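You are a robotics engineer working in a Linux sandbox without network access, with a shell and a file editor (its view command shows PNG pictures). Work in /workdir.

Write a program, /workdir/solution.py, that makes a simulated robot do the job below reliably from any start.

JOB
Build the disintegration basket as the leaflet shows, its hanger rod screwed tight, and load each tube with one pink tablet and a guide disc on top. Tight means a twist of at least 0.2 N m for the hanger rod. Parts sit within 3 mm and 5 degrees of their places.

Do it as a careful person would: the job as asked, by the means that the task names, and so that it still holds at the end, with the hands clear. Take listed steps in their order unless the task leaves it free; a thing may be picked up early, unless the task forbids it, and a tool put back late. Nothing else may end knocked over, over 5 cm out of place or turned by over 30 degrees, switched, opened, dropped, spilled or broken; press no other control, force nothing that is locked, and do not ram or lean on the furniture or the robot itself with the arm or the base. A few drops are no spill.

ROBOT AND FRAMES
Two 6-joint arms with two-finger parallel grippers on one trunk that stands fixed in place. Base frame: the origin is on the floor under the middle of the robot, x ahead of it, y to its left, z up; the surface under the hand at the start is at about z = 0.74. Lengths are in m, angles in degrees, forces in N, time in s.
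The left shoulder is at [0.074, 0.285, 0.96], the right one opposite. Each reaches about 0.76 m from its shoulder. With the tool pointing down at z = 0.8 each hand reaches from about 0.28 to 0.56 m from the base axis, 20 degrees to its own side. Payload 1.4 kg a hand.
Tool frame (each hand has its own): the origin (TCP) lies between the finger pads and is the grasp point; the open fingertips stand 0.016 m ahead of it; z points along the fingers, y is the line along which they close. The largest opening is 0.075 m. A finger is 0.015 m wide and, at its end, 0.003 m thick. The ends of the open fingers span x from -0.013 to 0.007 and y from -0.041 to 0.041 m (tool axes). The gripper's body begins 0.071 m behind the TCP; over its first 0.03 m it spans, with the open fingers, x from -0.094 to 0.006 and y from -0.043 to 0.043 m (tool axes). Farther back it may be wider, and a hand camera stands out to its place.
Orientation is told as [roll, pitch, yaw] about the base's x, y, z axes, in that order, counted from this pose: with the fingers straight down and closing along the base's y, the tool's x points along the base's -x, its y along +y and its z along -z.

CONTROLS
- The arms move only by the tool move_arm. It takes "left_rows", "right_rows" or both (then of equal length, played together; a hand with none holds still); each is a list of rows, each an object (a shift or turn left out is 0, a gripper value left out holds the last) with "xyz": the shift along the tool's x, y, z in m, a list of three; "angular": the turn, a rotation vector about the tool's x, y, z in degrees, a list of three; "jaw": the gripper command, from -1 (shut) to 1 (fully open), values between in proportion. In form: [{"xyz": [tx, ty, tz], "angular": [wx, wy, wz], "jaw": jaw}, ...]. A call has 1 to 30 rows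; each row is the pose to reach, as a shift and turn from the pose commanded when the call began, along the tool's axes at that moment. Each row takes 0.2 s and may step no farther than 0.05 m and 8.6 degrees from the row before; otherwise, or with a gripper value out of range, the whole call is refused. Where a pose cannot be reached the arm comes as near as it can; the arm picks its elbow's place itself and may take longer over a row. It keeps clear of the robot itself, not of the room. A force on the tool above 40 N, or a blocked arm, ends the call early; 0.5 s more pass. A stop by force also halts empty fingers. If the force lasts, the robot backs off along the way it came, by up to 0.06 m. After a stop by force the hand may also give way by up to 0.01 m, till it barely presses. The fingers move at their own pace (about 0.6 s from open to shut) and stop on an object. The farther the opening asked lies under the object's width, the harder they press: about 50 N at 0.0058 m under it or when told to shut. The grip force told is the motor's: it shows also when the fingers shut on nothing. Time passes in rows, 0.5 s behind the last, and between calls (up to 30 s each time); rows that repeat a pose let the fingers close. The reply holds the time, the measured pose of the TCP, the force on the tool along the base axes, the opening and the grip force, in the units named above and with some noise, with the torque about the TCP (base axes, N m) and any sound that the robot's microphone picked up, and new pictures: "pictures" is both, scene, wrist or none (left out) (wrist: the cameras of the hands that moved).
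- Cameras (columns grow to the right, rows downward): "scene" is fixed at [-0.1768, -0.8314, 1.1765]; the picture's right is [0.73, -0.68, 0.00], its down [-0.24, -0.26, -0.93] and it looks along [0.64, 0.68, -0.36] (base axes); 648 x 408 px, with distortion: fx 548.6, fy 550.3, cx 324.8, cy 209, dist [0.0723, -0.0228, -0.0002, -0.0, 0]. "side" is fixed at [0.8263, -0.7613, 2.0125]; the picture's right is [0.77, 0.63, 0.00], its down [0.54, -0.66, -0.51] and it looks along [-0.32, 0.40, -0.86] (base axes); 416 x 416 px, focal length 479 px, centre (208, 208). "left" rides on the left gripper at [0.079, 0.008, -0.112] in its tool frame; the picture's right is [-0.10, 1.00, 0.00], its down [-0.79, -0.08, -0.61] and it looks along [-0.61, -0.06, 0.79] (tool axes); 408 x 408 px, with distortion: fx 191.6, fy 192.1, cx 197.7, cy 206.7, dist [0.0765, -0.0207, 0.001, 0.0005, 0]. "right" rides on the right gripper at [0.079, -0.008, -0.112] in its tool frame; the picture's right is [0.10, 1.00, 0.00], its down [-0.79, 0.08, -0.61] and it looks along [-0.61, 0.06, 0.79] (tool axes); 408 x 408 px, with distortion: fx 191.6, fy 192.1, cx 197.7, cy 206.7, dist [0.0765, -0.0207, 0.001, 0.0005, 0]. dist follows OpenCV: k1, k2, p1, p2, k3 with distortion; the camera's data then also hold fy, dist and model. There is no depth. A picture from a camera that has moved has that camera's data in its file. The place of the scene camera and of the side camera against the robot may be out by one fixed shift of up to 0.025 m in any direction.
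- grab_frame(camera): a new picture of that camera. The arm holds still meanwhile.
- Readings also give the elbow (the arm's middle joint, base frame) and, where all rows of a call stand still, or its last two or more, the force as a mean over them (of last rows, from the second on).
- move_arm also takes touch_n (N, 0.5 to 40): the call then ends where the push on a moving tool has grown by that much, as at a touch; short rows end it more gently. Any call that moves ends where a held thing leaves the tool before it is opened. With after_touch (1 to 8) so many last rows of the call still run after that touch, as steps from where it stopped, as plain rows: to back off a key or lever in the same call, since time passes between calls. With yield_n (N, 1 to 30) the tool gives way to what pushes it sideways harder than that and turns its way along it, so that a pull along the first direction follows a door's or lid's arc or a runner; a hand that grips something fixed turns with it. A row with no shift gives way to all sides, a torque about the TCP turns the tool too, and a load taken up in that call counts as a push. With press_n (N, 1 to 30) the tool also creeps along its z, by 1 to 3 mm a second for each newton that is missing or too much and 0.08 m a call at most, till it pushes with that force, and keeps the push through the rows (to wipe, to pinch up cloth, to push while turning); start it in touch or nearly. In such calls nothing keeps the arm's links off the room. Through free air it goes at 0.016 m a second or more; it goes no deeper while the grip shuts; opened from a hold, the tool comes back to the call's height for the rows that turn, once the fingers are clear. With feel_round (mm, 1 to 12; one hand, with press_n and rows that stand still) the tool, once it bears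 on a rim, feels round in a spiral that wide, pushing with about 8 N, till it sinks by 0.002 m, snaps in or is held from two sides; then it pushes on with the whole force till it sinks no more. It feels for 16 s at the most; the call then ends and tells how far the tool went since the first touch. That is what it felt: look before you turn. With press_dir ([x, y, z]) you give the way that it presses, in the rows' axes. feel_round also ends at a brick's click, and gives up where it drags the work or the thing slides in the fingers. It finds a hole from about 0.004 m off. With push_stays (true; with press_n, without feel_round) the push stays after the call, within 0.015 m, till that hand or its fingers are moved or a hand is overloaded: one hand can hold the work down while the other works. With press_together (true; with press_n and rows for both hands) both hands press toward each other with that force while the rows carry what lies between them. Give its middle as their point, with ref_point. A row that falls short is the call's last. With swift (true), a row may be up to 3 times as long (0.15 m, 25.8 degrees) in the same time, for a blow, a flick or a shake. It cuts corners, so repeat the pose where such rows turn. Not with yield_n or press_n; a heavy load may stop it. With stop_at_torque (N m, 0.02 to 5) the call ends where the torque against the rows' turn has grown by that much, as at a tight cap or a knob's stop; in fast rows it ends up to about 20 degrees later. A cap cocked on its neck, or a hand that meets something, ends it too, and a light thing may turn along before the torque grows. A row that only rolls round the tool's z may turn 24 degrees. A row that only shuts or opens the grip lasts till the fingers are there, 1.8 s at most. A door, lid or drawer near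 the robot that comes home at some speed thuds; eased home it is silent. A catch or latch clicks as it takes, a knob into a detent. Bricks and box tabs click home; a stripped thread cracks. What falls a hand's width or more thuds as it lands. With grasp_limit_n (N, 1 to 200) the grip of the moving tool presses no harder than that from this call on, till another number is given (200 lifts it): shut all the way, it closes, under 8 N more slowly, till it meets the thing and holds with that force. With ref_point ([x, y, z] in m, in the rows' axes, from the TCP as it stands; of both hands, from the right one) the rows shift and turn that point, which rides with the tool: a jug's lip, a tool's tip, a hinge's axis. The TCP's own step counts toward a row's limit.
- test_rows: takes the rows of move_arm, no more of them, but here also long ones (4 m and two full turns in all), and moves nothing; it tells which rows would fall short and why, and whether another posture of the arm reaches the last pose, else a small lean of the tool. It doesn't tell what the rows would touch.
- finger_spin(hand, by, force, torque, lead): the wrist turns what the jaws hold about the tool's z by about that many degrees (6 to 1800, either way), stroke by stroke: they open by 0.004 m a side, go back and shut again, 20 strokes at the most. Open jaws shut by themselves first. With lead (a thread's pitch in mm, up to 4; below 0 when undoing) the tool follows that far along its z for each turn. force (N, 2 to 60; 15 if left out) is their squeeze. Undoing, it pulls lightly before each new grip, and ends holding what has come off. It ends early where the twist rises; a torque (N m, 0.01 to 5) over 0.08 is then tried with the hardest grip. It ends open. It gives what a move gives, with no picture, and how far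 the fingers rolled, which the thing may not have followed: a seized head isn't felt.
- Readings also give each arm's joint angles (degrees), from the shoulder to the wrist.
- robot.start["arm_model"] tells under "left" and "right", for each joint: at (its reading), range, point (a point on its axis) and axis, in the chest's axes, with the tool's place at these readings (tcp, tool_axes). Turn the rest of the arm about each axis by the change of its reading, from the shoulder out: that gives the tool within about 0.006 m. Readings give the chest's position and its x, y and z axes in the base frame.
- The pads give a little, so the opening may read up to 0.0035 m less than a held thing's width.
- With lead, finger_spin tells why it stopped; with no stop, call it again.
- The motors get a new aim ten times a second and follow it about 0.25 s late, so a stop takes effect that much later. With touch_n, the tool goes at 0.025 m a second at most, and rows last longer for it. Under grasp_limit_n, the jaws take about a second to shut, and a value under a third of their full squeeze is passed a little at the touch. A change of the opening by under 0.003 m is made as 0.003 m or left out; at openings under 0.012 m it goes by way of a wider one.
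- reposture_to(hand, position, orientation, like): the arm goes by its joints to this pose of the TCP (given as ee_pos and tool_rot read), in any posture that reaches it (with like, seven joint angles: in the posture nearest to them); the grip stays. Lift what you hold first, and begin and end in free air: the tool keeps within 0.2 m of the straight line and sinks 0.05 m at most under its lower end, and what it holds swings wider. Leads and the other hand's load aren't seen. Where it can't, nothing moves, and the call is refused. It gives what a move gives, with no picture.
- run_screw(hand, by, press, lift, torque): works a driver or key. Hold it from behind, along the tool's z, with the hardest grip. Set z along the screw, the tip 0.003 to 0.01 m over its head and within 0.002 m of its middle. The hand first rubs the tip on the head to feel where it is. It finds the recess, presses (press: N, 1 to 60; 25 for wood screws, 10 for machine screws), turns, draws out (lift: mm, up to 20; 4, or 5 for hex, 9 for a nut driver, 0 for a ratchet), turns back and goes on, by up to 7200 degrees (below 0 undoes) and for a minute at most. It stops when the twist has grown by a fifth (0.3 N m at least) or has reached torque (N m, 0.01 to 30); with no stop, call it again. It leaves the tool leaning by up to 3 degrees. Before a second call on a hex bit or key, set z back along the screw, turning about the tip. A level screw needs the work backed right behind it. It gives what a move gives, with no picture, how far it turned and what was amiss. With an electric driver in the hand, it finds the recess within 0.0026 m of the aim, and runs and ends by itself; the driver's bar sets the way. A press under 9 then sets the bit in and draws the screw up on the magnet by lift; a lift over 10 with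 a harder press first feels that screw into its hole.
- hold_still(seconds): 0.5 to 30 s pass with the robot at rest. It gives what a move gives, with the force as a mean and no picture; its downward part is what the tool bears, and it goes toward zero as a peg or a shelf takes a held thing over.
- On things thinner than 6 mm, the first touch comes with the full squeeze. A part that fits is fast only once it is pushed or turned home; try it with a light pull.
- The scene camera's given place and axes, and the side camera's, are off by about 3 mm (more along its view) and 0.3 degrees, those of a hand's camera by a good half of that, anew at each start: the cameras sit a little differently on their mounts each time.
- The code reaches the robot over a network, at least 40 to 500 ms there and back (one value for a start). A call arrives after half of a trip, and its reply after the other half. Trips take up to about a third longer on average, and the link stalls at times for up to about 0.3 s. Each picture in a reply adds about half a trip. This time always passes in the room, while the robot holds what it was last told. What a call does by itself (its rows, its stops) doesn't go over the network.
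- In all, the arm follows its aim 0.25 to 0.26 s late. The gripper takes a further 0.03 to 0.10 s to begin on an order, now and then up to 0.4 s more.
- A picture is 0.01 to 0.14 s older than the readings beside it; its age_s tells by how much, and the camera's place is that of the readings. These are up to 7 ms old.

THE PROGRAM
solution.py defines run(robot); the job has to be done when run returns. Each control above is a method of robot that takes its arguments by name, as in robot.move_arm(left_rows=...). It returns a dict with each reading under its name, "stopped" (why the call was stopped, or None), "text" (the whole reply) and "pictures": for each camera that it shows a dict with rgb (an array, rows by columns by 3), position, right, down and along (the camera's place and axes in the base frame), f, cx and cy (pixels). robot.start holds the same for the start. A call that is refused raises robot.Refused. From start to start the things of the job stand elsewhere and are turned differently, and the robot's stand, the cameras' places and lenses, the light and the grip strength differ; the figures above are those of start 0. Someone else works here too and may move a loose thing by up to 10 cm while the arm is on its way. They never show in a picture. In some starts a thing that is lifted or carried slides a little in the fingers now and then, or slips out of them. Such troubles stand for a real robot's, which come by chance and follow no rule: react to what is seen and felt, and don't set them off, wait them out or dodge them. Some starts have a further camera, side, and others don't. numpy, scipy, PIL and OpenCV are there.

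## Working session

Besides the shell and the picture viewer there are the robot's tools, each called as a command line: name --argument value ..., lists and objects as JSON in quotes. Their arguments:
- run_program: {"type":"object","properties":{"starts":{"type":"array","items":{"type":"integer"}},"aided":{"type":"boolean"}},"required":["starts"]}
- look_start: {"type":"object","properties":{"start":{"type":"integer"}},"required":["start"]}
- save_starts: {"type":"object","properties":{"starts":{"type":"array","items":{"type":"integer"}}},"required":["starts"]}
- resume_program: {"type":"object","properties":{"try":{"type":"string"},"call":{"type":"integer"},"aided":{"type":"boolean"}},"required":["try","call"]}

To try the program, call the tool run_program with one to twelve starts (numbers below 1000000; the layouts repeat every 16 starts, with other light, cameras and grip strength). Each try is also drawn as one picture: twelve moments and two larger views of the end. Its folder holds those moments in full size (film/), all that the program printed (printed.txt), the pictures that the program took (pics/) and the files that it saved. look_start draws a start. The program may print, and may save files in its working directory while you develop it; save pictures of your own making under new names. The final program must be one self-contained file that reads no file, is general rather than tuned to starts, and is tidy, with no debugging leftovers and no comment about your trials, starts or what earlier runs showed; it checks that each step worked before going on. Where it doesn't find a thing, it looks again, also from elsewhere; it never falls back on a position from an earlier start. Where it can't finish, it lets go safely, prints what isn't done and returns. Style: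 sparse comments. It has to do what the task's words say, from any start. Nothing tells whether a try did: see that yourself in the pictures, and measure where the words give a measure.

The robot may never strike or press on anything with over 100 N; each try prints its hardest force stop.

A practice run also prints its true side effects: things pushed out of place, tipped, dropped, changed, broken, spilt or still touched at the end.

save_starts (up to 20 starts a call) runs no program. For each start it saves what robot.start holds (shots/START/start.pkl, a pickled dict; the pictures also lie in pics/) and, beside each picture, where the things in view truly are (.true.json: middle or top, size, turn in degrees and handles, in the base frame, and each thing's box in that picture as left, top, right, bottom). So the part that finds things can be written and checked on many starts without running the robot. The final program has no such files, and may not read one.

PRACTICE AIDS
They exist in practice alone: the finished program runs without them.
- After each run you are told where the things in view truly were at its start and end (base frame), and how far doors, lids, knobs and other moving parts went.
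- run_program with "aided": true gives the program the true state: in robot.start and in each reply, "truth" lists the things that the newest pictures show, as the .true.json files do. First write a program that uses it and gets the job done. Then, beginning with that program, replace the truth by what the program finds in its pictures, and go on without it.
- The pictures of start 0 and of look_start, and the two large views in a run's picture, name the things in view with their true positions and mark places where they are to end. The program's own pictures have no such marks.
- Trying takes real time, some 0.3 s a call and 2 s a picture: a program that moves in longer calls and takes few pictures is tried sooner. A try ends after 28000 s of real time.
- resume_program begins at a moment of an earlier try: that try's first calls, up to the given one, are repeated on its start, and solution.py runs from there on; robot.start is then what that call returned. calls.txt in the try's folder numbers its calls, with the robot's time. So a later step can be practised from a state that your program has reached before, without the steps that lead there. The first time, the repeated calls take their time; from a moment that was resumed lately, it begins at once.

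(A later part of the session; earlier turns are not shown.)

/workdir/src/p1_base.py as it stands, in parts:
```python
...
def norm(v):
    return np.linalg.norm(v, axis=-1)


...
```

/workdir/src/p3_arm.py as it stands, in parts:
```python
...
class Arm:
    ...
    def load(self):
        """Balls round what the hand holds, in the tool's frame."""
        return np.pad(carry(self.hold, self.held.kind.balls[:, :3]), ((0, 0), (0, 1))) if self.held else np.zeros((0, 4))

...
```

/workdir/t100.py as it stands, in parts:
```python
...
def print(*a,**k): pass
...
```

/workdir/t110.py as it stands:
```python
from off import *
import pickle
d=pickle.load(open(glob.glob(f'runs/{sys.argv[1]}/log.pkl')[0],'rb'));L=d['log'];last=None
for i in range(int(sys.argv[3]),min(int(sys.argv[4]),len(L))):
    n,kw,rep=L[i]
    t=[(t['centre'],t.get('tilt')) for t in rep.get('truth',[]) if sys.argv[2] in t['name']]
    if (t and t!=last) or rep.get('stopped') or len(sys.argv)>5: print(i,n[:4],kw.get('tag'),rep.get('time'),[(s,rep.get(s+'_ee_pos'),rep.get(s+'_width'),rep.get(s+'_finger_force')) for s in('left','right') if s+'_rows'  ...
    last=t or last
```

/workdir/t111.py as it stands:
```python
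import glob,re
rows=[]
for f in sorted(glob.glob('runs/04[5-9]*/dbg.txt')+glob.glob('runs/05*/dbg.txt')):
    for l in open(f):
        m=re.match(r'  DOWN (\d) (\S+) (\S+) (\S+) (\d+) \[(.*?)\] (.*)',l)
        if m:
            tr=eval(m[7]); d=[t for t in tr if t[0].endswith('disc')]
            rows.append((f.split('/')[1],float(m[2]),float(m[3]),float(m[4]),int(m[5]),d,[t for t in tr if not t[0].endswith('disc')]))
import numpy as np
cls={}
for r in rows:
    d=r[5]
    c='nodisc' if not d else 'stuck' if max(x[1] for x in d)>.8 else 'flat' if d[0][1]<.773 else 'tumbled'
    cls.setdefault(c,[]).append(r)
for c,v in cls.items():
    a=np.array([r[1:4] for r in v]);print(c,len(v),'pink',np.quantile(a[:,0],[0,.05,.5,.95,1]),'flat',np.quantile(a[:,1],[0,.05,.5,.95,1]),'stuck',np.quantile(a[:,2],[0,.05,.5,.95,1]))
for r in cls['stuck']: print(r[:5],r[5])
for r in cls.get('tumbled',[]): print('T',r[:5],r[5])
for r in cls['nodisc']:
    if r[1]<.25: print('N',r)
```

```bash
cd /workdir; sed -n 794,870p runs/053_start143/dbg.txt | grep -v "  go " | cut -c1-200; python t110.py 053_start143 tube 598 660 2>&1 | cut -c1-420 | tail -22
```

```text
TUBE 2 [825.27 274.77 778.85] ('left', 19.3, False, 79, 11) call 581
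  sight tube 0.15 8 [0.27 3.74 0.07] 0.1
SETBACK the tube is not where it was call 583
DUMP 583
   glide [-0.15 -0.24 -8.68  0.03  0.3  -0.  ] lead [ 0.14 -1.65 -3.15 -0.    0.   -0.  ] 0.0 [-15.2, 0.4, 2.5] 
  rim 0 0.99 False
  rim 1 0.13 True
  rim 2 0.14 True
  rim 3 0.98 False
  rim 4 0.05 True
  rim 5 0.98 False
tube [(0.81, 648, 36, 778), (0.73, 734, -151, 778), (0.66, 825, 274, 778), (0.26, 851, 281, 752)]
top plate [(0.93, 469, 61, 748)]
rod [(0.76, 525, -287, 759), (0.36, 784, -377, 761), (0.31, 290, -271, 760), (0.24, 706, -331, 761), (0.24, 381, -128, 759)]
tablet [(0.96, 574, -166, 744), (0.93, 289, -83, 744), (0.91, 321, -180, 757), (0.89, 460, -40, 743), (0.88, 329, -109, 749), (0.82, 361, 4, 743)]
disc [(0.96, 333, -309, 759), (0.96, 403, -139, 759), (0.94, 350, -266, 759), (0.93, 368, -224, 759), (0.92, 385, -182, 759), (0.91, 421, -97, 759), (0.28, 323, -176, 757), (0.22, 236, -56, 744)]
DUMP 600
TUBE 2 [824.85 274.16 778.85] ('left', 20.3, False, 79, 11) call 600
  sight tube 0.11 6 [-0.42  2.76 -0.55] 2.0
   glide [ 2.56 -1.4   7.65  0.08 -1.14  0.07] lead [ 1.05 -2.79 -5.06 -0.    0.   -0.  ] 0.0 [4.8, 0.4, 1.5] 
   glide [-1.79 -1.72 -8.98  0.12  0.96 -0.15] lead [ -0.76   1.25 -10.79  -0.06   0.85  -0.05] 0.2 [-1.0, -0.1, 0.5] 
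   glide [-0.14 -1.58 -5.35  0.07  0.36 -0.24] lead [ 0.62  3.5  -4.06 -0.15  0.13  0.06] 0.3 [5.7, 0.3, -1.1] 
  sight tube 0.5 47 [ 0.59  1.14 -1.87] 3.8
   glide [ 1.54 -0.68  6.46 -0.13 -0.58 -0.13] lead [ 0.72  4.68 -0.05 -0.15  0.13  0.06] 0.3 [5.2, -0.2, 0.5] 
   glide [-1.36  0.03 -8.01 -0.08  0.62 -0.14] lead [-0.43  5.19 -4.89 -0.15  0.13  0.06] 0.3 [6.4, -0.6, -1.3] 
   glide [ 0.45 -0.03 -0.08 -0.1   0.12 -0.13] lead [ 0.59  5.17  1.11 -0.15  0.13  0.06] 0.3 [1.5, 0.7, -0.9] 
   glide [-0.33  0.39  0.52 -0.11  0.12 -0.03] lead [ 0.25  5.19  1.17 -0.15  0.13  0.06] 0.3 [-2.6, -0.7, -0.3] 
   glide [-0.02  0.24  2.82 -0.1   0.12 -0.08] lead [ 0.5   4.9   0.78 -0.15  0.13  0.06] 0.25 [-0.1, 0.1, 0.7] 
   glide [-0.26  0.17 -1.17 -0.12  0.02 -0.12] lead [ 0.51  4.72 -1.34 -0.15  0.13  0.06] 0.29 [1.0, -0.4, -0.1] 
  tips 68.30645872010793 [-0.26  0.17 -1.17]
  width 0.0231 25.0
   glide [ -4.82  -0.06 -14.72   0.07   1.4   -0.04] lead [ 0.71  4.59 -0.47 -0.15  0.13  0.06] 0.29 [-9.9, -0.6, -0.5] 
SETBACK the left arm was stopped: stopped in row 12 (left hand): the held thing left the tool; the commanded pose is now the measured one call 618
DUMP 618
   glide [-0.45 -0.15 -3.65  0.14  0.17 -0.07] lead [-0. -0. -0.  0.  0. -0.] 0.04 [0.3, -0.9, -0.3] 
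  rim 0 1.0 False
  rim 1 0.04 True
  rim 2 0.07 True
  rim 3 1.0 False
  rim 4 0.04 True
  rim 5 0.99 False
tube [(0.7, 648, 37, 778), (0.68, 735, -151, 777), (0.24, 668, 20, 754), (0.19, 785, -179, 784), (0.16, 769, -150, 784)]
top plate [(0.94, 469, 61, 748)]
598 move hover 1045.2 [('right', [0.4251, -0.0566, 0.9819], 0.0, 41.9)] [([0.64, 0.039, 0.779], 0), ([0.572, -0.064, 0.799], 0), ([0.728, -0.148, 0.779], 0), ([0.815, 0.278, 0.779], 0), ([0.623, -0.051, 0.799], 0), ([0.617, -0.021, 0.799], 0)]  
615 move at 1097.6 [('left', [0.8163, 0.2804, 0.8058], 0.0231, 25.0)] [([0.64, 0.039, 0.779], 0), ([0.572, -0.064, 0.799], 0), ([0.728, -0.148, 0.779], 0), ([0.816, 0.279, 0.779], 1), ([0.623, -0.051, 0.799], 0), ([0.617, -0.021, 0.799], 0)]  
616 move at 1099.4 [('left', [0.8131, 0.2808, 0.8321], 0.0231, 25.4)] [([0.64, 0.039, 0.779], 0), ([0.572, -0.064, 0.799], 0), ([0.728, -0.148, 0.779], 0), ([0.814, 0.279, 0.804], 1), ([0.623, -0.051, 0.799], 0), ([0.617, -0.021, 0.799], 0)]  
617 move gate 1105.0 [('left', [0.6552, -0.0241, 0.9552], 0.0231, 25.9)] [([0.64, 0.039, 0.779], 0), ([0.572, -0.064, 0.799], 0), ([0.728, -0.148, 0.779], 0), ([0.645, -0.05, 0.925], 41), ([0.623, -0.051, 0.799], 0), ([0.617, -0.021, 0.799], 0)]  
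618 move gate 1108.3 [('left', [0.3289, -0.1519, 0.8927], 0.0, 21.0)] [([0.64, 0.039, 0.779], 0), ([0.572, -0.064, 0.799], 0), ([0.728, -0.148, 0.779], 0), ([0.198, -0.244, 0.753], 90), ([0.623, -0.051, 0.799], 0), ([0.617, -0.021, 0.799], 0)]  stopped in row 12 (left hand): the held thing left the tool;
619 move gate 1109.9 [('left', [0.3289, -0.1516, 0.9231], 0.0, 20.9)] [([0.64, 0.039, 0.779], 0), ([0.572, -0.064, 0.799], 0), ([0.728, -0.148, 0.779], 0), ([0.136, -0.333, 0.753], 90), ([0.623, -0.051, 0.799], 0), ([0.617, -0.021, 0.799], 0)]  
620 move gate 1114.6 [('left', [0.3172, 0.3535, 0.9751], 0.0, 20.9)] [([0.64, 0.039, 0.779], 0), ([0.572, -0.064, 0.799], 0), ([0.728, -0.148, 0.779], 0), ([0.127, -0.345, 0.753], 90), ([0.623, -0.051, 0.799], 0), ([0.617, -0.021, 0.799], 0)]  
```

```bash
cd /workdir; cat src/p8_hand.py
```

```text
# ---------------------------------------------------------------- taking and setting down

GAPE, RAKE_GAP = 10 * MM, 10 * MM
PECKS = [radius * MM * np.array([np.cos(2.4 * k), np.sin(2.4 * k), 0]) for k, radius in enumerate([0, 0, *np.linspace(1, 3, 14)])]


def turned_like(pose, model):
    """The pose, spun about its own z to lie as near as it can to the model."""
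    return pose @ rot(Z, bearing((inv(pose) @ model)[:3, 0]))


class Hands(Workplace):
    def is_hidden(self, thing, place, view):
        return thing.kind in (TABLET, DISC) and sight_room(self.solids(thing), place, view.eye - place) < 0.3 * thing.kind.width

    def sight(self, thing, view):
        """Measures a resting thing anew. The size of a small thing tells its distance badly, so it is taken
        to lie on its line of sight, as near as can be to where it was. One that is missed a second time in a place where
        it has been found again only shows badly from here."""
        kind = thing.kind
        if self.is_hidden(thing, thing.place, view):
            print('  sight hidden')  #D
            return
        spin = 4 if kind is LID or not is_upright(thing.pose) else 0.01
        fit = Fit([view], kind.shape, thing.pose, slack_about(inv(thing.pose) @ at(thing.place), slack(3, 1.5, 0.3, spin)), (6, 4, 3, 2, 1.5))
        ray, moved = unit(fit.place - view.eye), fit.place - thing.place
        across = max(1.3 * MM, norm(np.cross(ray, moved)))
        weights = ray / np.array([across, across, 1.2 * MM]) ** 2
        back = (weights @ moved) / (weights @ ray) * (kind is not LID)
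        print('  sight', kind.name, round(fit.quality, 2), fit.count, (moved - back * ray) * 1e3, round(back * 1e3, 1))  #D
        if fit.quality > (0.2 if kind is ROD else 0.3):
            thing.pose = at(-back * ray) @ fit.pose
        elif not self.failures_of('unseen', thing.place):
            self.failures.append(('unseen', thing.place))
            self.loose.remove(thing)
            raise Setback(f'the {kind.name} is not where it was')

    def pick(self, thing, leg):
        arm, kind = leg.arm, thing.kind
        deeper = (kind is DISC) * min(max(self.failures_of(kind, thing.place) - 1, 0), 2) * MM
        grasp = inv(thing.pose) @ shift(z=-deeper) @ leg.pick
        self.robot.tag = 'hover'  #D
        self.sight(thing, self.go(arm, arm.solve(shift(z=kind.lift) @ leg.pick), kind.width + GAPE, look=True))
        arm.descend(thing.pose @ grasp, (0.024, 0.014, 0.007))
        self.robot.tag = 'at'  #D
        self.sight(thing, arm.look())
        tool = thing.pose @ grasp
        arm.settle(shift(z=0.007) @ tool, MM, 3)
        arm.descend(tool, (0.004, 0.002))
        if kind is TABLET:
            arm.sink(tool, np.arange(0, 7, 2) * MM, 3.5 * MM)
        else:
            arm.creep(tool)
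        if kind is DISC:
            arm.settle(tool, 1.2 * MM, 12, 0.7 * MM)
            arm.relax(tool)
        print('  tips', (carry(arm.tool, FINGER)[:, 2].min() - thing.place[2] - kind.bottom) * 1e3, arm.miss(tool)[:3] * 1e3)  #D
        arm.look()  #D
        arm.jaws(kind.shut, 6, grasp_limit_n=kind.squeeze)
        print('  width', arm.opening, arm.reply[arm.side + '_finger_force'])  #D
        hold = inv(arm.tool) @ thing.pose
        if not self.grips(arm, kind) or arm.reply[arm.side + '_finger_force'] < 3:
            arm.jaws(kind.width + GAPE)
            arm.rise(kind.lift)
            raise Setback(f'the {kind.name} was missed')
        self.loose.remove(thing)
        arm.held, arm.hold = thing, shift(y=-hold[1, 3]) @ hold @ rot(X, np.pi * (inv(hold)[2, 3] < 0))
        arm.descend(tool, [h for h in (0.008, 0.016, 0.028, 0.04) if kind is ROD])
        arm.rise(kind.lift - (arm.tool - tool)[2, 3])

    def awkwardness(self, kind, pose, solids):
        """The cost of the best grip on a thing."""
        goal = Goal(kind, pose, solids, kind.lift, GAPE)
        return min((goal.table(arm)[0] + kind.grip_costs).min() for arm in self.arms)

    def plan_drag(self, thing, solids):
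        """The arm, the pose of its shut fingers and the move that best bring a thing to where it can be gripped.
        A flat thing is drawn by its top, a lying tube is raked from behind."""
        kind, random = thing.kind, np.random.default_rng(len(self.failures))
        if is_upright(thing.pose):
            ways = [(way, [0, 0, kind.top]) for way in circle((0, 0, 0), 1, 16, 0)[0] if kind not in (TUBE, ROD)]
        else:
            along = unit(thing.pose[:3, 2] * [1, 1, 0])
            ways = [(way, [0, 0, 4 * MM] - (behind + RAKE_GAP + 3 * MM) * way) for line, behind in ((along, TUBE_LEN / 2), (np.cross(along, [0, 0, 1]), TUBE_R))
                    for way in (line, -line)]
        yaw, lean, roll = random.uniform([-np.pi, 0, -np.pi], [np.pi, 60 * DEG, np.pi], (12000, 3)).T
        turns = facing(yaw, lean) @ rot(Z, roll)
        tips = carry(turns, hand_balls(0)[hand_balls(0)[:, 2] > 14 * MM, :3])
        turns = at(-tips[np.arange(len(tips)), tips[..., 2].argmin(1)]) @ turns
        options = []
        for (way, touch), arm in itertools.product(ways, self.arms):
            tools = at(thing.place + touch) @ turns
            tools = tools[arm.reaches(tools)][:500]
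            costs = np.zeros(len(tools))
            for length in np.arange(0, 0.091, 0.015):
                pose, raised = at(length * way) @ thing.pose, at(length * way + [0, 0, 1.5 * MM])
                if length and (clearance(solids + BODY, raised @ thing.pose[None], kind.balls)[0] < MM or not self.on_bench(pose[:3, 3])):
                    break
                costs = np.maximum(costs, Goal(kind, pose, solids, 0.03, -kind.width).judge(arm, raised @ tools))
                if not np.isfinite(costs).any():
                    break
                if length > 0.02:
                    options.append((costs.min() + 40 * length, arm, tools[costs.argmin()], length * way))
        best = (np.inf,)
        for cost, arm, tool, move in sorted(options, key=lambda option: option[0]):
            if cost + 3 < best[0]:
                farther = norm((thing.place + move - arm.root[:3, 3])[:2]) - norm((thing.place - arm.root[:3, 3])[:2])
                cost += min(self.awkwardness(kind, at(move) @ thing.pose, solids), 40 + 200 * farther)
                best = min(best, (cost, arm, tool, move), key=lambda option: option[0])
        print('DRAG', kind.name, thing.place * 1e3, len(options), best[0], best[1:] and (best[1].side, best[3] * 1e3, best[1].solve(best[2]) / DEG, round(np.arccos(-best[2][2, 2]) / DEG)))  #D
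        return best[1:]

    def drag(self, thing, arm, tool, move):
        before, length = thing.place, norm(move) + RAKE_GAP * (not is_upright(thing.pose))
        self.robot.tag = 'drag'  #D
        self.sight(thing, self.go(arm, arm.solve(shift(z=0.03) @ tool), 0, look=True))
        tool = at((thing.place - before) * [1, 1, 0]) @ tool
        arm.descend(tool, (0.02, 0.014, 0.01))
        arm.settle(shift(z=0.009) @ tool, MM, 3)
        arm.sink(shift(z=0.009) @ tool, np.arange(2, 14 if is_upright(thing.pose) else 10, 2) * MM, 2.5 * MM)
        print('  down', arm.miss(tool)[:3] * 1e3); arm.look()  #D
        press, high = (arm.pressing(3 * MM), arm.miss(tool)[2]) if is_upright(thing.pose) else (np.eye(4), 0)
        arm.push(*[at(way * unit(move)) @ shift(z=high * max(1 - way / 0.015, 0)) @ press @ tool for way in np.arange(0, length + MM, 0.003)])
        print('  dragged', arm.miss(at(move) @ tool)[:3] * 1e3); arm.look()  #D
        thing.pose = at(move) @ thing.pose
        arm.rise(0.03)

    @staticmethod
    def grips(arm, kind):
        return max(kind.width - 4.5 * MM, kind.shut + 1.5 * MM) < arm.opening < kind.width + 2 * MM

    def see_slide(self, arm, view, level, fit, room):
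        """The fit of a held thing that has slid in the fingers, if a second picture bears that out."""
        shape, guess = arm.held.kind.shape, view.tool @ arm.hold
        slides = [level @ shift(z=rise * MM) @ rot(Y, turn * DEG) @ inv(level) @ guess for rise in range(-24, 7, 3) for turn in (-7, 0, 7)]
        slid = Fit([view], shape, max((Fit([view], shape, slide, room) for slide in slides), key=lambda fit: fit.count).pose, room)
        print('  slid', fit.count, slid.count, (slid.pose - guess)[:3, 3] * 1e3, untwist(inv(view.tool) @ slid.pose @ inv(arm.hold))[3:] / DEG)  #D
        if slid.count > 1.25 * fit.count + 5:
            arm.rise(0.02)
            other = arm.look()
            counts = [Fit([other], shape, other.tool @ inv(view.tool) @ pose, room).count for pose in (fit.pose, slid.pose)]
            print('  SLID?', counts)  #D
            return slid if counts[1] > 1.15 * counts[0] else None

    def see_load(self, arm, view, may_slide=True):
        """Measures how the thing lies in the fingers, where it may have slid up or down, or turned."""
        kind, guess = arm.held.kind, view.tool @ arm.hold
        if not self.grips(arm, kind):
            raise Setback(f'the {kind.name} slipped out')
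        if self.is_hidden(arm.held, guess[:3, 3], view):
            return
        pinch = view.tool @ shift(z=0.01)
        level = at(pinch[:3, 3]) @ rot(Z, bearing(pinch[:3, 1]) - np.pi / 2)
        room = slack_about(inv(guess) @ level, [kind.depth_slack, 0.3 * MM, 1.2 * MM, 0.7 * DEG, kind.turn_slack, 0.7 * DEG])
        if kind is DISC:
            pose, clearness = match_bores(view, guess, room)
            pose, seen = turned_like(pose, guess), clearness > 0.06
        else:
            fit = Fit([view], kind.shape, guess, room)
            if may_slide and kind is not TABLET:
                fit = self.see_slide(arm, view, level, fit, room) or fit
            pose, seen = fit.pose, fit.count > 12
            clearness = fit.count, fit.quality  #D
        hold = inv(view.tool) @ pose
        print('  load', np.round(clearness, 2), (pose - guess)[:3, 3] * 1e3, untwist(hold @ inv(arm.hold))[3:] / DEG)  #D
        if seen:
            arm.hold = hold

    def let_go(self, arm, gape, rise=0.035):
        thing = arm.held
        thing.pose = arm.tool @ arm.hold
        arm.jaws(thing.kind.width + gape, 4)
        arm.held = None
        arm.take_lead()
        arm.rise(rise)
        return thing

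    def bring(self, leg):
        """Carries the held thing to high over its seat. Returns its pose in the seat, spun as the grip has it."""
        arm, end = leg.arm, leg.end
        pose = min(end.pose @ end.kind.turns, key=lambda turn: norm(untwist(inv(turn) @ leg.place @ arm.hold)[3:]))
        if end.kind is not LID:
            pose = turned_like(pose, leg.place @ arm.hold)
        self.robot.tag = 'gate'  #D
        self.go(arm, arm.solve(shift(z=end.rise) @ pose @ inv(arm.hold), 0), look=True)
        return pose

    def line_up(self, leg, pose, see_seat, over, within=0.8 * MM):
        """Looks and corrects until the held thing hangs so far over its seat. Returns the tool pose that puts it home."""
        arm = leg.arm
        for _ in range(5):
            view = arm.look()
            self.robot.tag = 'low'  #D
            self.see_load(arm, view)
            tool = see_seat(view) @ pose @ inv(arm.hold)
            turned = norm(untwist(inv(leg.place) @ tool)[3:5]) > 5 * DEG
            if turned and leg.end.judge(arm, (pose @ inv(arm.hold))[None])[0] == np.inf:
                raise Setback(f'the {arm.held.kind.name} has turned in the fingers')
            miss = arm.miss(over @ tool)
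            if norm(miss[:2]) < within and abs(miss[2]) < 2.5 * MM:
                break
            if miss[2] > 6 * MM:
                arm.descend(over @ tool, [h for h in (0.05, 0.02, 0.009, 0.004, 0) if h < miss[2] - 0.002])
            arm.settle(over @ tool, 0.75 * within)
        return tool

    def enter(self, leg, see_seat, entry, depth):
        """Lowers the held thing into a seat whose mouth it meets at this height over its place. Where it lands on the rim,
        which also tells how far it is from the camera, it is tried a little to one side. Returns the tool pose that puts it home."""
        arm, pose = leg.arm, self.bring(leg)
        for aside in PECKS:
            tool = self.line_up(leg, pose, see_seat, at(aside) @ shift(z=entry + 3.5 * MM))
            mouth, home = at(aside) @ shift(z=entry) @ tool, tool @ arm.hold
            level = arm.foot(mouth)[2]
            arm.sink(mouth, np.arange(MM, depth + 4 * MM, 2 * MM), 5 * MM)
            print('  enter', aside * 1e3, arm.miss(mouth)[:3] * 1e3)  #D
            self.robot.tag = 'rim'  #D
            view = arm.look()
            self.see_load(arm, view, may_slide=False)
            sunk = level - arm.foot(arm.tool)[2]
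            print('  sunk', round(sunk * 1e3, 1))  #D
            if sunk > 0.6 * depth:
                return home @ inv(arm.hold)
            if sunk < -12 * MM:
                break
            ray = view.eye - arm.foot(arm.tool)
            arm.hold = inv(arm.tool) @ at(ray / max(ray[2], 0.05) * (sunk - np.clip(sunk, -MM, 1.3 * MM))) @ arm.tool @ arm.hold
            arm.creep(shift(z=14 * MM) @ mouth, shift(z=3.5 * MM) @ mouth)
        raise Setback(f'the {arm.held.kind.name} does not go in')
```

```bash
cd /workdir; sed -n 42,575p runs/053_start143/dbg.txt | grep -vE "  go |glide" | cut -c1-130 | awk 'NR<32 || (NR%1==0 && /enter|sunk/)' | head -70;  python t110.py 053_start143 tube 30 60 all 2>&1 | cut -c1-200 | tail -12
```

```text
TUBE 5 [578.87 104.79 779.  ] ('right', 5.6, True, 45, 45) call 37
  sight tube 0.64 63 [-0.47 -0.16 -0.59] 2.0
  sight tube 0.62 61 [-0.45  0.39 -0.13] 2.5
  tips 56.48075587972206 [0.08 0.17 0.14]
  width 0.0248 20.9
  slid 29 33 [-0.91 -0.47  2.48] [-0.04  2.37  0.03]
  load [29.    0.46] [ 0.44  0.26 -0.47] [-0.11 -1.14  0.1 ]
  lower plate 0.95 99 [-0.02  0.36  0.3 ] [-0.09 -0.   -0.  ]
  slid 26 30 [-0.85 -0.62  0.23] [ 0.35  2.39 -0.37]
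  load [26.    0.39] [-0.67 -0.54  0.12] [ 0.27  1.88 -0.3 ]
  lower plate 0.92 205 [ 0.15 -0.29 -0.3 ] [ 0.07  0.04 -0.02]
  slid 21 27 [-1.78 -0.8   2.42] [-0.07  4.28  0.09]
  load [21.    0.32] [-0.13 -0.12  0.35] [ 0.04  0.44 -0.05]
  lower plate 0.91 204 [ 0.13  0.34 -0.08] [ 0.06 -0.03  0.03]
  slid 23 23 [ 0.79  0.9  -3.31] [-0.55 -2.48  0.59]
  load [23.    0.34] [-0.64 -0.07 -0.02] [-0.17  1.41  0.21]
  lower plate 0.91 202 [-0.14  0.67 -0.29] [0.07 0.   0.05]
  slid 17 23 [ 0.14 -0.03  2.45] [ 0.06 -0.22 -0.08]
  load [17.    0.26] [-1.61 -0.23  1.8 ] [-0.5   3.52  0.61]
  lower plate 0.92 203 [ 0.28 -0.52 -0.17] [ 0.07  0.   -0.1 ]
  enter [0. 0. 0.] [3.21 1.86 1.05]
  load [25.    0.37] [ 1.14 -0.16  0.23] [ 0.61 -2.3  -0.77]
  sunk -1.4
  slid 25 27 [0.59 0.19 0.48] [ 0.03 -1.43 -0.02]
  load [25.    0.38] [ 0.36 -0.06  0.66] [ 0.23 -0.65 -0.26]
  lower plate 0.88 198 [ 0.61 -0.65 -0.53] [ 0.06 -0.02 -0.06]
  slid 25 33 [-0.84 -0.29 -0.3 ] [-0.24  2.25  0.28]
  load [25.    0.38] [0.06 0.21 0.1 ] [-0.22 -0.35  0.25]
  lower plate 0.9 204 [-0.    0.52 -0.17] [ 0.08 -0.02  0.07]
  slid 29 27 [-0.13  0.12  0.02] [-0.16  0.26  0.19]
  load [29.    0.44] [-0.14  0.11  0.02] [-0.17  0.25  0.2 ]
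  enter [-0.  0.  0.] [2.34 0.99 1.47]
  sunk -1.2
  enter [ 0.09 -1.    0.  ] [4.05 1.82 1.1 ]
  sunk -1.6
  enter [0.7  0.92 0.  ] [3.43 1.37 1.86]
  sunk -1.5
  enter [-1.29 -0.23  0.  ] [4.34 1.52 0.86]
  sunk -1.0
  enter [ 1.23 -0.78  0.  ] [1.7  0.84 0.72]
  sunk -0.6
  enter [-0.42  1.56  0.  ] [3.46 2.15 1.61]
  sunk -2.2
  enter [-0.82 -1.57  0.  ] [ 0.06 -0.2  -1.36]
  sunk 1.7
  enter [1.81 0.66 0.  ] [3.66 1.4  0.8 ]
  sunk -0.8
  enter [-1.92  0.79  0.  ] [ 2.7   0.33 -0.32]
  sunk 0.9
  enter [ 0.95 -2.02  0.  ] [4.57 1.   0.73]
  sunk -0.7
  enter [0.71 2.28 0.  ] [3.4  1.66 1.86]
  sunk -1.7
  enter [-2.2  -1.27  0.  ] [ 4.61  2.05 -1.93]
  sunk 0.9
  enter [ 2.63 -0.58  0.  ] [3.01 2.12 0.53]
  sunk -0.7
  enter [-1.64  2.33  0.  ] [3.34 1.56 1.14]
  sunk -1.4
  enter [-0.38 -2.98  0.  ] [3.6  0.94 0.98]
  sunk -1.1
48 move at 154.9 [('right', [0.5668, 0.1041, 0.8163], 0.036, 0.1)] [([0.64, 0.039, 0.779], 0), ([0.675, 0.292, 0.779], 0), ([0.728, -0.148, 0.779], 0), ([0.815, 0.278, 0.779], 0), ([0.57, 0.107, 0.779
49 move at 155.9 [('right', [0.5665, 0.1044, 0.8136], 0.036, 0.0)] [([0.64, 0.039, 0.779], 0), ([0.675, 0.292, 0.779], 0), ([0.728, -0.148, 0.779], 0), ([0.815, 0.278, 0.779], 0), ([0.57, 0.107, 0.779
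50 grab at None [] [([0.64, 0.039, 0.779], 0), ([0.675, 0.292, 0.779], 0), ([0.728, -0.148, 0.779], 0), ([0.815, 0.278, 0.779], 0), ([0.57, 0.107, 0.779], 0), ([0.586, 0.219, 0.779], 0)]  
51 move at 158.3 [('right', [0.5672, 0.1048, 0.8126], 0.0248, 20.9)] [([0.64, 0.039, 0.779], 0), ([0.675, 0.292, 0.779], 0), ([0.728, -0.148, 0.779], 0), ([0.815, 0.278, 0.779], 0), ([0.57, 0.109, 0.7
52 move at 159.9 [('right', [0.564, 0.1022, 0.8367], 0.0248, 21.3)] [([0.64, 0.039, 0.779], 0), ([0.675, 0.292, 0.779], 0), ([0.728, -0.148, 0.779], 0), ([0.815, 0.278, 0.779], 0), ([0.566, 0.106, 0.8
53 move gate 163.8 [('right', [0.6208, -0.0545, 0.9159], 0.0248, 20.8)] [([0.64, 0.039, 0.779], 0), ([0.675, 0.292, 0.779], 0), ([0.728, -0.148, 0.779], 0), ([0.815, 0.278, 0.779], 0), ([0.623, -0.049
54 move low 165.6 [('right', [0.6232, -0.0552, 0.9018], 0.0248, 21.3)] [([0.64, 0.039, 0.779], 0), ([0.675, 0.292, 0.779], 0), ([0.728, -0.148, 0.779], 0), ([0.815, 0.278, 0.779], 0), ([0.625, -0.05, 
55 move low 167.2 [('right', [0.622, -0.0528, 0.8638], 0.0248, 20.8)] [([0.64, 0.039, 0.779], 0), ([0.675, 0.292, 0.779], 0), ([0.728, -0.148, 0.779], 0), ([0.815, 0.278, 0.779], 0), ([0.625, -0.05, 0
56 move low 168.4 [('right', [0.6205, -0.0517, 0.8514], 0.0248, 20.2)] [([0.64, 0.039, 0.779], 0), ([0.675, 0.292, 0.779], 0), ([0.728, -0.148, 0.779], 0), ([0.815, 0.278, 0.779], 0), ([0.624, -0.049,
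57 move low 169.3 [('right', [0.6204, -0.0516, 0.8471], 0.0248, 21.1)] [([0.64, 0.039, 0.779], 0), ([0.675, 0.292, 0.779], 0), ([0.728, -0.148, 0.779], 0), ([0.815, 0.278, 0.779], 0), ([0.624, -0.049,
58 move low 170.3 [('right', [0.6203, -0.0516, 0.8412], 0.0248, 20.7)] [([0.64, 0.039, 0.779], 0), ([0.675, 0.292, 0.779], 0), ([0.728, -0.148, 0.779], 0), ([0.815, 0.278, 0.779], 0), ([0.624, -0.049,
59 grab low None [] [([0.64, 0.039, 0.779], 0), ([0.675, 0.292, 0.779], 0), ([0.728, -0.148, 0.779], 0), ([0.815, 0.278, 0.779], 0), ([0.624, -0.049, 0.809], 2), ([0.586, 0.219, 0.779], 0)]  
```

```bash
cd /workdir; cat > t119.py <<'E'
from off import *
import pickle
d=pickle.load(open(glob.glob(f'runs/{sys.argv[1]}/log.pkl')[0],'rb'));L=d['log']
c=np.array(eval(sys.argv[4]))
for i in range(int(sys.argv[2]),int(sys.argv[3])):
    n,kw,rep=L[i]
    t=[t for t in rep.get('truth',[]) if 'tube' in t['name'] and norm(np.array(t['centre'][:2])-c)<0.012]
    if n[:4]=='grab' and t: print(i,kw.get('tag'),((np.array(t[0]['centre'])-[*c,0.799])*1e3).round().astype(int),t[0]['tilt'],end=' | ' if kw.get('tag')!='rim' else '\n')
print(t)
E
python t119.py 053_start143 52 410 "[0.623,-0.051]" | cut -c1-250;  cat src/p3_arm.py | sed -n 60,223p
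```

```text
59 low [ 1  2 10] 2 | 63 low [ 2  2 10] 1 | 67 low [ 3  1 10] 0 | 71 low [ 2  3 11] 1 | 76 rim [7 4 7] 6
78 rim [3 2 8] 5
83 low [2 1 7] 2 | 87 low [2 3 7] 2 | 90 low [2 2 8] 2 | 94 low [3 3 9] 4 | 103 rim [4 2 6] 3
105 rim [ 4  1 11] 2
111 low [2 2 8] 2 | 114 low [3 2 8] 3 | 119 low [ 4  1 10] 5 | 124 low [2 2 8] 4 | 131 rim [7 2 6] 7
133 rim [4 0 8] 5
138 low [2 3 8] 3 | 147 low [3 2 8] 5 | 152 low [2 3 8] 3 | 159 low [3 2 9] 5 | 165 rim [5 3 7] 5
167 rim [2 2 8] 4
171 rim [4 2 6] 8
173 rim [-1  0  6] 6
177 low [2 0 7] 5 | 181 rim [3 1 6] 5
183 rim [2 1 8] 4
187 low [1 3 9] 6 | 191 rim [4 5 7] 8
193 rim [1 3 9] 6
196 low [-1 -1  9] 7 | 201 rim [-1 -1  4] 8
203 rim [ 0  0 11] 8
205 low [-3 -2 24] 7 | 212 low [0 2 9] 4 | 215 low [ 2  1 10] 7 | 219 low [1 2 8] 6 | 224 low [2 1 8] 6 | 228 rim [4 2 6] 7
230 rim [1 0 7] 5
235 low [-2  2  9] 6 | 238 low [-3  2 10] 7 | 240 low [-1  1  9] 8 | 245 rim [0 1 5] 9
247 rim [-1  0  8] 8
249 low [-3 -1 23] 7 | 258 low [ 1 -2  9] 7 | 263 low [ 0 -2  9] 6 | 267 rim [4 0 6] 7
269 rim [ 0 -2  8] 6
273 low [-1  3  8] 6 | 276 low [0 3 8] 7 | 279 low [1 2 9] 8 | 283 low [0 2 7] 6 | 288 rim [3 4 7] 9
290 rim [ 0  3 10] 7
299 low [-5 -1 10] 6 | 306 low [-3 -2 10] 8 | 310 low [-4 -1 10] 9 | 312 low [-5 -2 24] 8 | 321 low [-3 -1 11] 10 | 323 low [-6 -1 23] 10 | 332 rim [-3 -2  7] 1
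334 rim [-7 -4  9] 1
336 low [ 0 -2 11] 2 | 338 low [ 0 -1 10] 3 | 344 low [ 1  0 10] 7 | 350 low [ 1  0 10] 6 | 354 rim [4 1 6] 8
356 rim [0 0 7] 6
360 low [-3  3 10] 7 | 368 low [-2  2  8] 8 | 370 low [-4  1 21] 8 | 374 low [-3  3  8] 8 | 378 rim [0 4 7] 9
380 rim [-2  3 10] 8
387 low [-1 -5 10] 8 | 391 low [-3 -2  8] 7 | 395 low [-1 -3 10] 8 | 402 low [-3 -2  9] 6 | 409 rim [ 1 -3  7] 10
[{'name': 'basket tube', 'centre': [0.624, -0.054, 0.806], 'size': [0.026, 0.026, 0.078], 'yaw': 40.0, 'tilt': 10, 'foot_top_z': [0.765, 0.847]}]
        return self.to_true(self.reading) - [self.slack, 0, 0, 0, 0, 0]

    @property
    def tool(self):
        return self.pose(self.joints)

    @property
    def lowest(self):
        """The height of the fingertips."""
        return carry(self.tool, hand_balls(self.opening)[:2 * len(FINGER), :3])[:, 2].min()

    def pose(self, q):
        return self.root @ forward(q)

    def solve(self, T, margin=3 * DEG, stretch=0.):
        """True joint angles for tool poses, NaN where out of reach."""
        q = inverse(inv(self.root) @ T, stretch)
        read = self.to_reading(q)
        fine = ((read > JOINT_LOW + margin) & (read < JOINT_HIGH - margin)).all(-1) & (read[..., 2] > ELBOW_BEND + margin)
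        return np.where(fine[..., None], q, np.nan)

    def reaches(self, T, margin=3 * DEG):
        return ~np.isnan(self.solve(T, margin)[..., 0])

    def station(self, swing, radius, height, lean):
        """The joint angles that hold the hand at this radius from the arm's root, swung inward by so many degrees."""
        foot = at(self.root[:3, 3] * [1, 1, 0]) @ rot(Z, -self.outward * swing * DEG)
        return self.solve(foot @ shift(radius, 0, height) @ facing(0, lean * DEG))

    def play(self, aims, opening=None, pace=0.04, look=False, **options):
        """Runs through joint aims, at least one row each. A stop is left in self.stopped."""
        path = [self.aim]
        for q in aims:
            fine = forward(np.linspace(path[-1], q, 13))
            steps = untwist(inv(fine[:-1]) @ fine[1:])
            length = max(12 * norm(steps[:, :3]).max(), 12 * norm(steps[:, 3:]).max() / (190 * DEG), norm((q - path[-1]) * LEVERS) / 2)
            count = int(length / pace) + 1
            path += list(np.linspace(path[-1], q, count + 1)[1:])
        jaw = {} if opening is None else {'jaw': float(np.clip(2 * opening / MAX_OPENING - 1, -1, 1))}
        for first in range(1, len(path), 20):
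            part = np.array(path[first:first + 20])
            moves = untwist(inv(forward(self.aim)) @ forward(part))
            rows = [{'xyz': m[:3].tolist(), 'angular': (m[3:] / DEG).tolist(), **jaw} for m in moves]
            if look and first + 20 >= len(path):
                options['pictures'] = 'wrist'
            self.take(self.robot.move_arm(**{self.side + '_rows': rows}, **options))
            self.stopped = self.reply['stopped'] or next((key for key in self.reply if 'out of reach' in key), None)
            self.aim = self.reading if self.stopped else part[-1]
            if self.stopped:
                self.aim_in_doubt = True
                break

    def look(self):
        pictures = self.reply.get('pictures') or {}
        if self.side not in pictures:
            pictures = self.robot.grab_frame(camera=self.side)['pictures']
        return View(self, pictures[self.side])

    def travel(self, waypoints, **options):
        """Goes through true joint angles. The joints that bear no weight end from one side, so that their play lies alike."""
        *aims, goal = self.to_reading(np.array(waypoints))
        ending = [goal + RUN_UP] * 2 + [goal + RUN_UP / 2, goal, goal]
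        self.play(aims + ending, **options)
        miss = untwist(inv(forward(goal)) @ forward(self.reading))
        if (norm(miss[:3]) > 12 * MM or norm(miss[3:]) > 2.5 * DEG) and not self.stopped:
            if self.aim_in_doubt:
                self.aim = self.reading
            self.play(ending, **options)
        self.aim_in_doubt = bool(self.stopped)
        self.slack = 0.
        self.take_lead()

    def take_lead(self):
        """Aims ahead from now on by what the hand now falls short."""
        self.lead = -self.miss(self.pose(self.to_true(self.aim)))
        self.lead[3:] *= norm(self.lead[3:]) > 0.7 * DEG

    @property
    def load(self):
        """Balls round what the hand holds, in the tool's frame."""
        return np.pad(carry(self.hold, self.held.kind.balls[:, :3]), ((0, 0), (0, 1))) if self.held else np.zeros((0, 4))

    def foot(self, tool):
        """The foot of what the hand holds, or else the TCP, for a tool pose."""
        return (tool @ self.hold @ shift(z=self.held.kind.bottom) if self.held else tool)[..., :3, 3]

    def miss(self, tool):
        """How far the foot is shifted, and the hand turned, from where this tool pose has them."""
        return np.r_[self.foot(self.tool) - self.foot(tool), untwist(self.tool @ inv(tool))[3:]]

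    def glide(self, tools, pace=0.012, **options):
        """Goes straight through near poses, aiming ahead by what friction and load held back in the last free moves."""
        feet = self.foot(tools)
        ends = [self.pose(self.to_true(self.aim)), *(at(feet) @ twist(self.lead) @ at(-feet) @ tools)]
        line = np.vstack([straight(a, b, 0.85 * pace) for a, b in zip(ends, ends[1:])])
        path = self.to_reading(self.solve(line, -2 * DEG, 15 * MM))
        if np.isnan(path).any():
            raise Setback('out of reach')
        self.play([*path, path[-1]], pace=pace, **options)
        print('   glide', self.miss(tools[-1]) / ([MM] * 3 + [DEG] * 3), 'lead', self.lead / ([MM] * 3 + [DEG] * 3), round(self.slack / DEG, 2), self.reply[self.side + '_wrist_force'], self.stopped or '')  #D

    def push(self, *tools):
        """A short move that may be in touch with something."""
        self.glide(np.array(tools))
        self.check()

    def check(self):
        if self.stopped:
            raise Setback(f'the {self.side} arm was stopped: {self.stopped}')

    def creep(self, *tools):
        """A short move through free air, which teaches how far to aim ahead."""
        self.push(*tools)
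        miss = self.miss(tools[-1])
        swing = np.cross([0, 0, 1], self.tool[:3, 3] - self.root[:3, 3])
        aside = miss[:3] @ unit(swing)
        play = (SWING_PLAY * (aside < 0) - self.slack) * (abs(aside) > 0.4 * MM)
        step = np.r_[play * swing - miss[:3], -miss[3:] * (norm(miss[3:]) > 0.7 * DEG)]
        self.lead = np.clip(self.lead + 0.75 * step, -MOST_LEAD, MOST_LEAD)

    def settle(self, tool, within=0.6 * MM, tries=8, height_within=2 * MM):
        """Comes down to a pose again and again until it is met; friction then acts as in the descent that follows."""
        for _ in range(tries):
            miss = self.miss(tool)
            if norm(miss[:2]) < within and abs(miss[2]) < height_within:
                return
            self.creep(*shift(z=np.array([11, 7, 4, 2, 0.8, 0]) * MM) @ tool)

    def relax(self, tool):
        """Takes back an aim far under the hand, which would let it slip down at the next jolt."""
        if self.lead[2] < -2.5 * MM:
            self.lead *= -2 * MM / self.lead[2]
            self.push(tool)

    def pressing(self, depth):
        """The shift of the aim that makes the soft joints press straight down."""
        q = self.joints
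        motion = (self.foot(self.pose(q + 1e-5 * np.eye(6))) - self.foot(self.pose(q))) * 1e5
        give = motion.T @ (motion[:, 2] / STIFFNESS)
        return at(-depth * give / give[2])

    def sink(self, tool, depths, most):
        """Goes down under a pose by steps, until it is held up by more than most; it then presses and does not slide."""
        held_up = 0.
        for step, depth in zip(np.diff(depths, prepend=0), depths):
            held_up = (held_up + min(step, 3 * MM)) * (held_up > 1.2 * MM)
            self.push(self.pressing(held_up) @ shift(z=held_up - depth) @ tool)
            held_up = self.miss(tool)[2] + depth
            if held_up > most:
                break

    def stir(self, tool, radii):
        """Circles round a pose, an eighth of a turn for each radius, and ends in the middle."""
        self.push(*[rot(Z, k * 45 * DEG) @ shift(radius) @ rot(Z, -k * 45 * DEG) @ tool for k, radius in enumerate(radii)], tool)

    def descend(self, tool, heights):
        for height in heights:
            self.creep(shift(z=height) @ tool)

    def rise(self, height):
        self.push(shift(z=height + 4 * MM) @ self.tool)

    def jaws(self, opening, rows=3, **options):
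        self.play([self.aim] * rows, opening, **options)
```

```bash
cd /workdir; grep -E "^DISC|DOWN|wipe|touch|eased|stir" runs/053_start149/dbg.txt | awk '/^DISC/{p=1} p' | cut -c1-200; python t111.py 2>&1 | tail -30 | cut -c1-200
```

```text
DISC 2 [ 545.98 -308.86  758.97] ('right', 6.7, True, 30, 30) call 902
  touch [ 1.61 -0.16  0.62] 5.7 [(523, -77, 847, 2)]
  stir [ 0.17 -0.1  -1.81] 3.2 [(521, -77, 845, 2)] [-1.7, -0.5, 0.2]
  stir [ 0.33  0.08 -2.12] 2.9 [(522, -77, 845, 2)] [-1.3, -0.8, -0.2]
  stir [ 1.77  0.75 -4.36] 0.6 [(523, -76, 843, 2)] [0.7, -0.1, 1.5]
  stir [ 2.17  0.54 -4.56] 0.4 [(523, -76, 842, 2)] [-1.3, -0.9, 3.9]
  eased [ 1.84  0.23 -4.1 ] 0.9 [(523, -76, 843, 2)]
  DOWN 2 0.04 0.86 0.03 53 [-0.63 -1.63 94.17] [('e disc', 0.771, 0)]
DISC 1 [ 542.65 -354.7   758.85] ('right', 8.1, True, 30, 30) call 939
  touch [ 0.19  0.2  -0.25] 3.8 [(525, -45, 845, 2)]
  stir [-0.51  0.19  0.53] 4.5 [(524, -46, 846, 3)] [-2.2, 0.0, 0.5]
  stir [-0.85  0.25  0.02] 4.0 [(524, -46, 845, 3)] [-0.8, 0.1, -0.5]
  stir [-1.02  0.27 -0.86] 3.1 [(524, -45, 844, 4)] [-3.9, -2.4, -1.3]
  stir [-0.64  0.76 -1.66] 2.2 [(524, -45, 844, 4)] [-3.3, -2.6, 0.4]
  stir [-0.83 -0.22 -3.8 ] 0.1 [(523, -45, 842, 4)] [1.2, -0.2, 2.4]
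  eased [-0.94 -0.4  -3.28] 0.7 [(523, -45, 842, 4)]
  DOWN 1 0.0 0.54 0.14 34 [ -0.57   0.33 167.62] [('e disc', 0.771, 0), ('tablet', 0.763, 0)]
DISC 3 [ 540.12 -400.19  758.9 ] ('right', 9.4, True, 32, 32) call 1000
  touch [ 0.51 -0.39 -1.34] 3.6 [(549, -93, 845, 0)]
  stir [ 0.08 -1.03  0.26] 5.1 [(549, -94, 846, 1)] [0.8, 0.7, 0.6]
  stir [ 0.1   0.13 -0.65] 4.2 [(549, -93, 846, 1)] [0.8, -0.4, 0.4]
  stir [ 0.15  0.08 -3.7 ] 1.1 [(549, -92, 843, 1)] [1.6, 0.4, 0.8]
  stir [ 1.05  0.29 -4.3 ] 0.4 [(550, -92, 842, 1)] [-6.1, -1.1, 0.2]
  eased [ 1.11  0.41 -3.78] 1.1 [(550, -92, 842, 0)]
  DOWN 3 0.04 0.65 0.12 36 [ -2.89   1.93 169.6 ] [('tablet', 0.763, 0), ('e disc', 0.771, 0)]
DISC 5 [ 549.33 -262.87  758.9 ] ('right', 10.3, True, 30, 30) call 1033
  touch [ 0.04  0.68 -1.24] 2.3 [(577, -44, 844, 0)]
  stir [-0.31  0.88 -1.81] 1.6 [(577, -44, 844, 1)] [2.0, 0.1, 1.9]
  stir [-0.7  0.6 -2.5] 0.9 [(577, -44, 843, 1)] [-2.4, -0.7, 0.3]
  stir [-0.7   0.63 -2.72] 0.7 [(577, -44, 843, 1)] [-4.1, -1.7, 1.8]
  stir [-0.42  0.72 -2.88] 0.5 [(577, -44, 843, 1)] [0.2, 1.0, 4.3]
  eased [-0.55  0.63 -2.54] 0.9 [(577, -44, 843, 1)]
  DOWN 5 0.04 0.84 0.02 50 [ -3.44   0.79 106.13] [('e disc', 0.771, 0), ('tablet', 0.763, 0)]
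DISC 0 [ 536.77 -446.64  758.93] ('right', 11.5, True, 30, 30) call 1074
  touch [ 0.94 -0.81  1.16] 6.1 []
  stir [-0.37 -1.49 -1.5 ] 3.5 [] [-3.3, -1.8, -0.6]
  stir [ 0.23 -0.97 -1.13] 3.8 [] [-3.0, -2.1, 0.1]
  stir [-0.04 -1.48 -3.87] 1.1 [] [-3.5, -2.7, 0.9]
  stir [ 0.5  -1.05 -4.62] 0.4 [] [-2.9, -2.8, 0.9]
  eased [ 0.39 -1.08 -4.47] 0.5 []
  DOWN 0 -0.01 0.55 0.06 32 [ -1.13   0.75 161.45] [('tablet', 0.763, 0)]
DISC 4 [ 552.28 -217.02  758.9 ] ('right', 12.4, True, 32, 32) call 1107
  touch [ 0.61  0.49 -1.33] 2.2 [(576, -75, 844, 1)]
  stir [ 0.67  0.67 -1.93] 1.6 [(577, -75, 844, 1)] [2.4, 0.4, 2.8]
  stir [ 0.16  0.63 -3.  ] 0.5 [(577, -75, 843, 1)] [-10.7, -3.4, 0.6]
  eased [ 0.27  0.59 -2.67] 0.8 [(577, -75, 843, 1)]
  DOWN 4 0.04 0.22 0.02 33 [ -1.22  -0.44 143.45] [('e disc', 0.776, 39), ('tablet', 0.763, 179)]
('052_start127', 0.03, 0.01, 0.49, 17) [('e disc', 0.839, 20)]
('052_start127', 0.03, 0.01, 0.49, 28) [('e disc', 0.839, 28)]
('052_start127', 0.03, 0.01, 0.46, 23) [('e disc', 0.838, 23)]
('052_start127', 0.03, 0.01, 0.47, 24) [('e disc', 0.838, 23)]
('052_start127', 0.03, 0.01, 0.43, 24) [('e disc', 0.838, 23)]
T ('050_start134', 0.04, 0.15, 0.03, 32) [('e disc', 0.775, 39)]
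T ('053_start149', 0.04, 0.22, 0.02, 33) [('e disc', 0.776, 39)]
N ('049_start120', 0.03, 0.6, 0.03, 29, [], [])
N ('049_start123', 0.05, 0.63, 0.03, 43, [], [('tablet', 0.763, 0)])
N ('049_start124', 0.03, 0.6, 0.01, 36, [], [('tablet', 0.763, 0)])
N ('049_start125', 0.04, 0.46, 0.02, 32, [], [('tablet', 0.763, 0)])
N ('049_start128', 0.03, 0.66, 0.01, 36, [], [('tablet', 0.763, 0)])
N ('049_start131', 0.03, 0.34, 0.01, 34, [], [('tablet', 0.763, 0)])
N ('049_start131', 0.03, 0.34, 0.01, 41, [], [('tablet', 0.763, 0)])
N ('049_start131', 0.02, 0.01, 0.72, 18, [], [])
N ('049_start131', 0.03, 0.5, 0.04, 41, [], [])
N ('050_start126', 0.03, 0.66, 0.01, 13, [], [('tablet', 0.763, 0)])
N ('050_start129', 0.04, 0.74, 0.02, 45, [], [('tablet', 0.763, 0)])
N ('050_start130', 0.05, 0.72, 0.12, 61, [], [('tablet', 0.763, 0)])
N ('050_start132', 0.03, 0.26, 0.05, 45, [], [])
N ('050_start134', 0.03, 0.02, 0.71, 15, [], [('tablet', 0.763, 0)])
N ('050_start134', 0.04, 0.66, 0.01, 47, [], [('tablet', 0.763, 0)])
N ('050_start135', 0.03, 0.87, 0.01, 55, [], [('tablet', 0.763, 0)])
N ('052_start127', 0.02, 0.34, 0.01, 33, [], [('tablet', 0.763, 0)])
N ('052_start135', 0.03, 0.8, 0.01, 44, [], [('tablet', 0.763, 0)])
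N ('053_start137', 0.02, 0.55, 0.02, 40, [], [])
N ('053_start138', 0.03, 0.34, 0.02, 31, [], [('tablet', 0.763, 180)])
N ('053_start139', 0.04, 0.66, 0.01, 36, [], [])
N ('053_start142', 0.03, 0.89, 0.02, 49, [], [])
N ('053_start149', -0.01, 0.55, 0.06, 32, [], [('tablet', 0.763, 0)])
```

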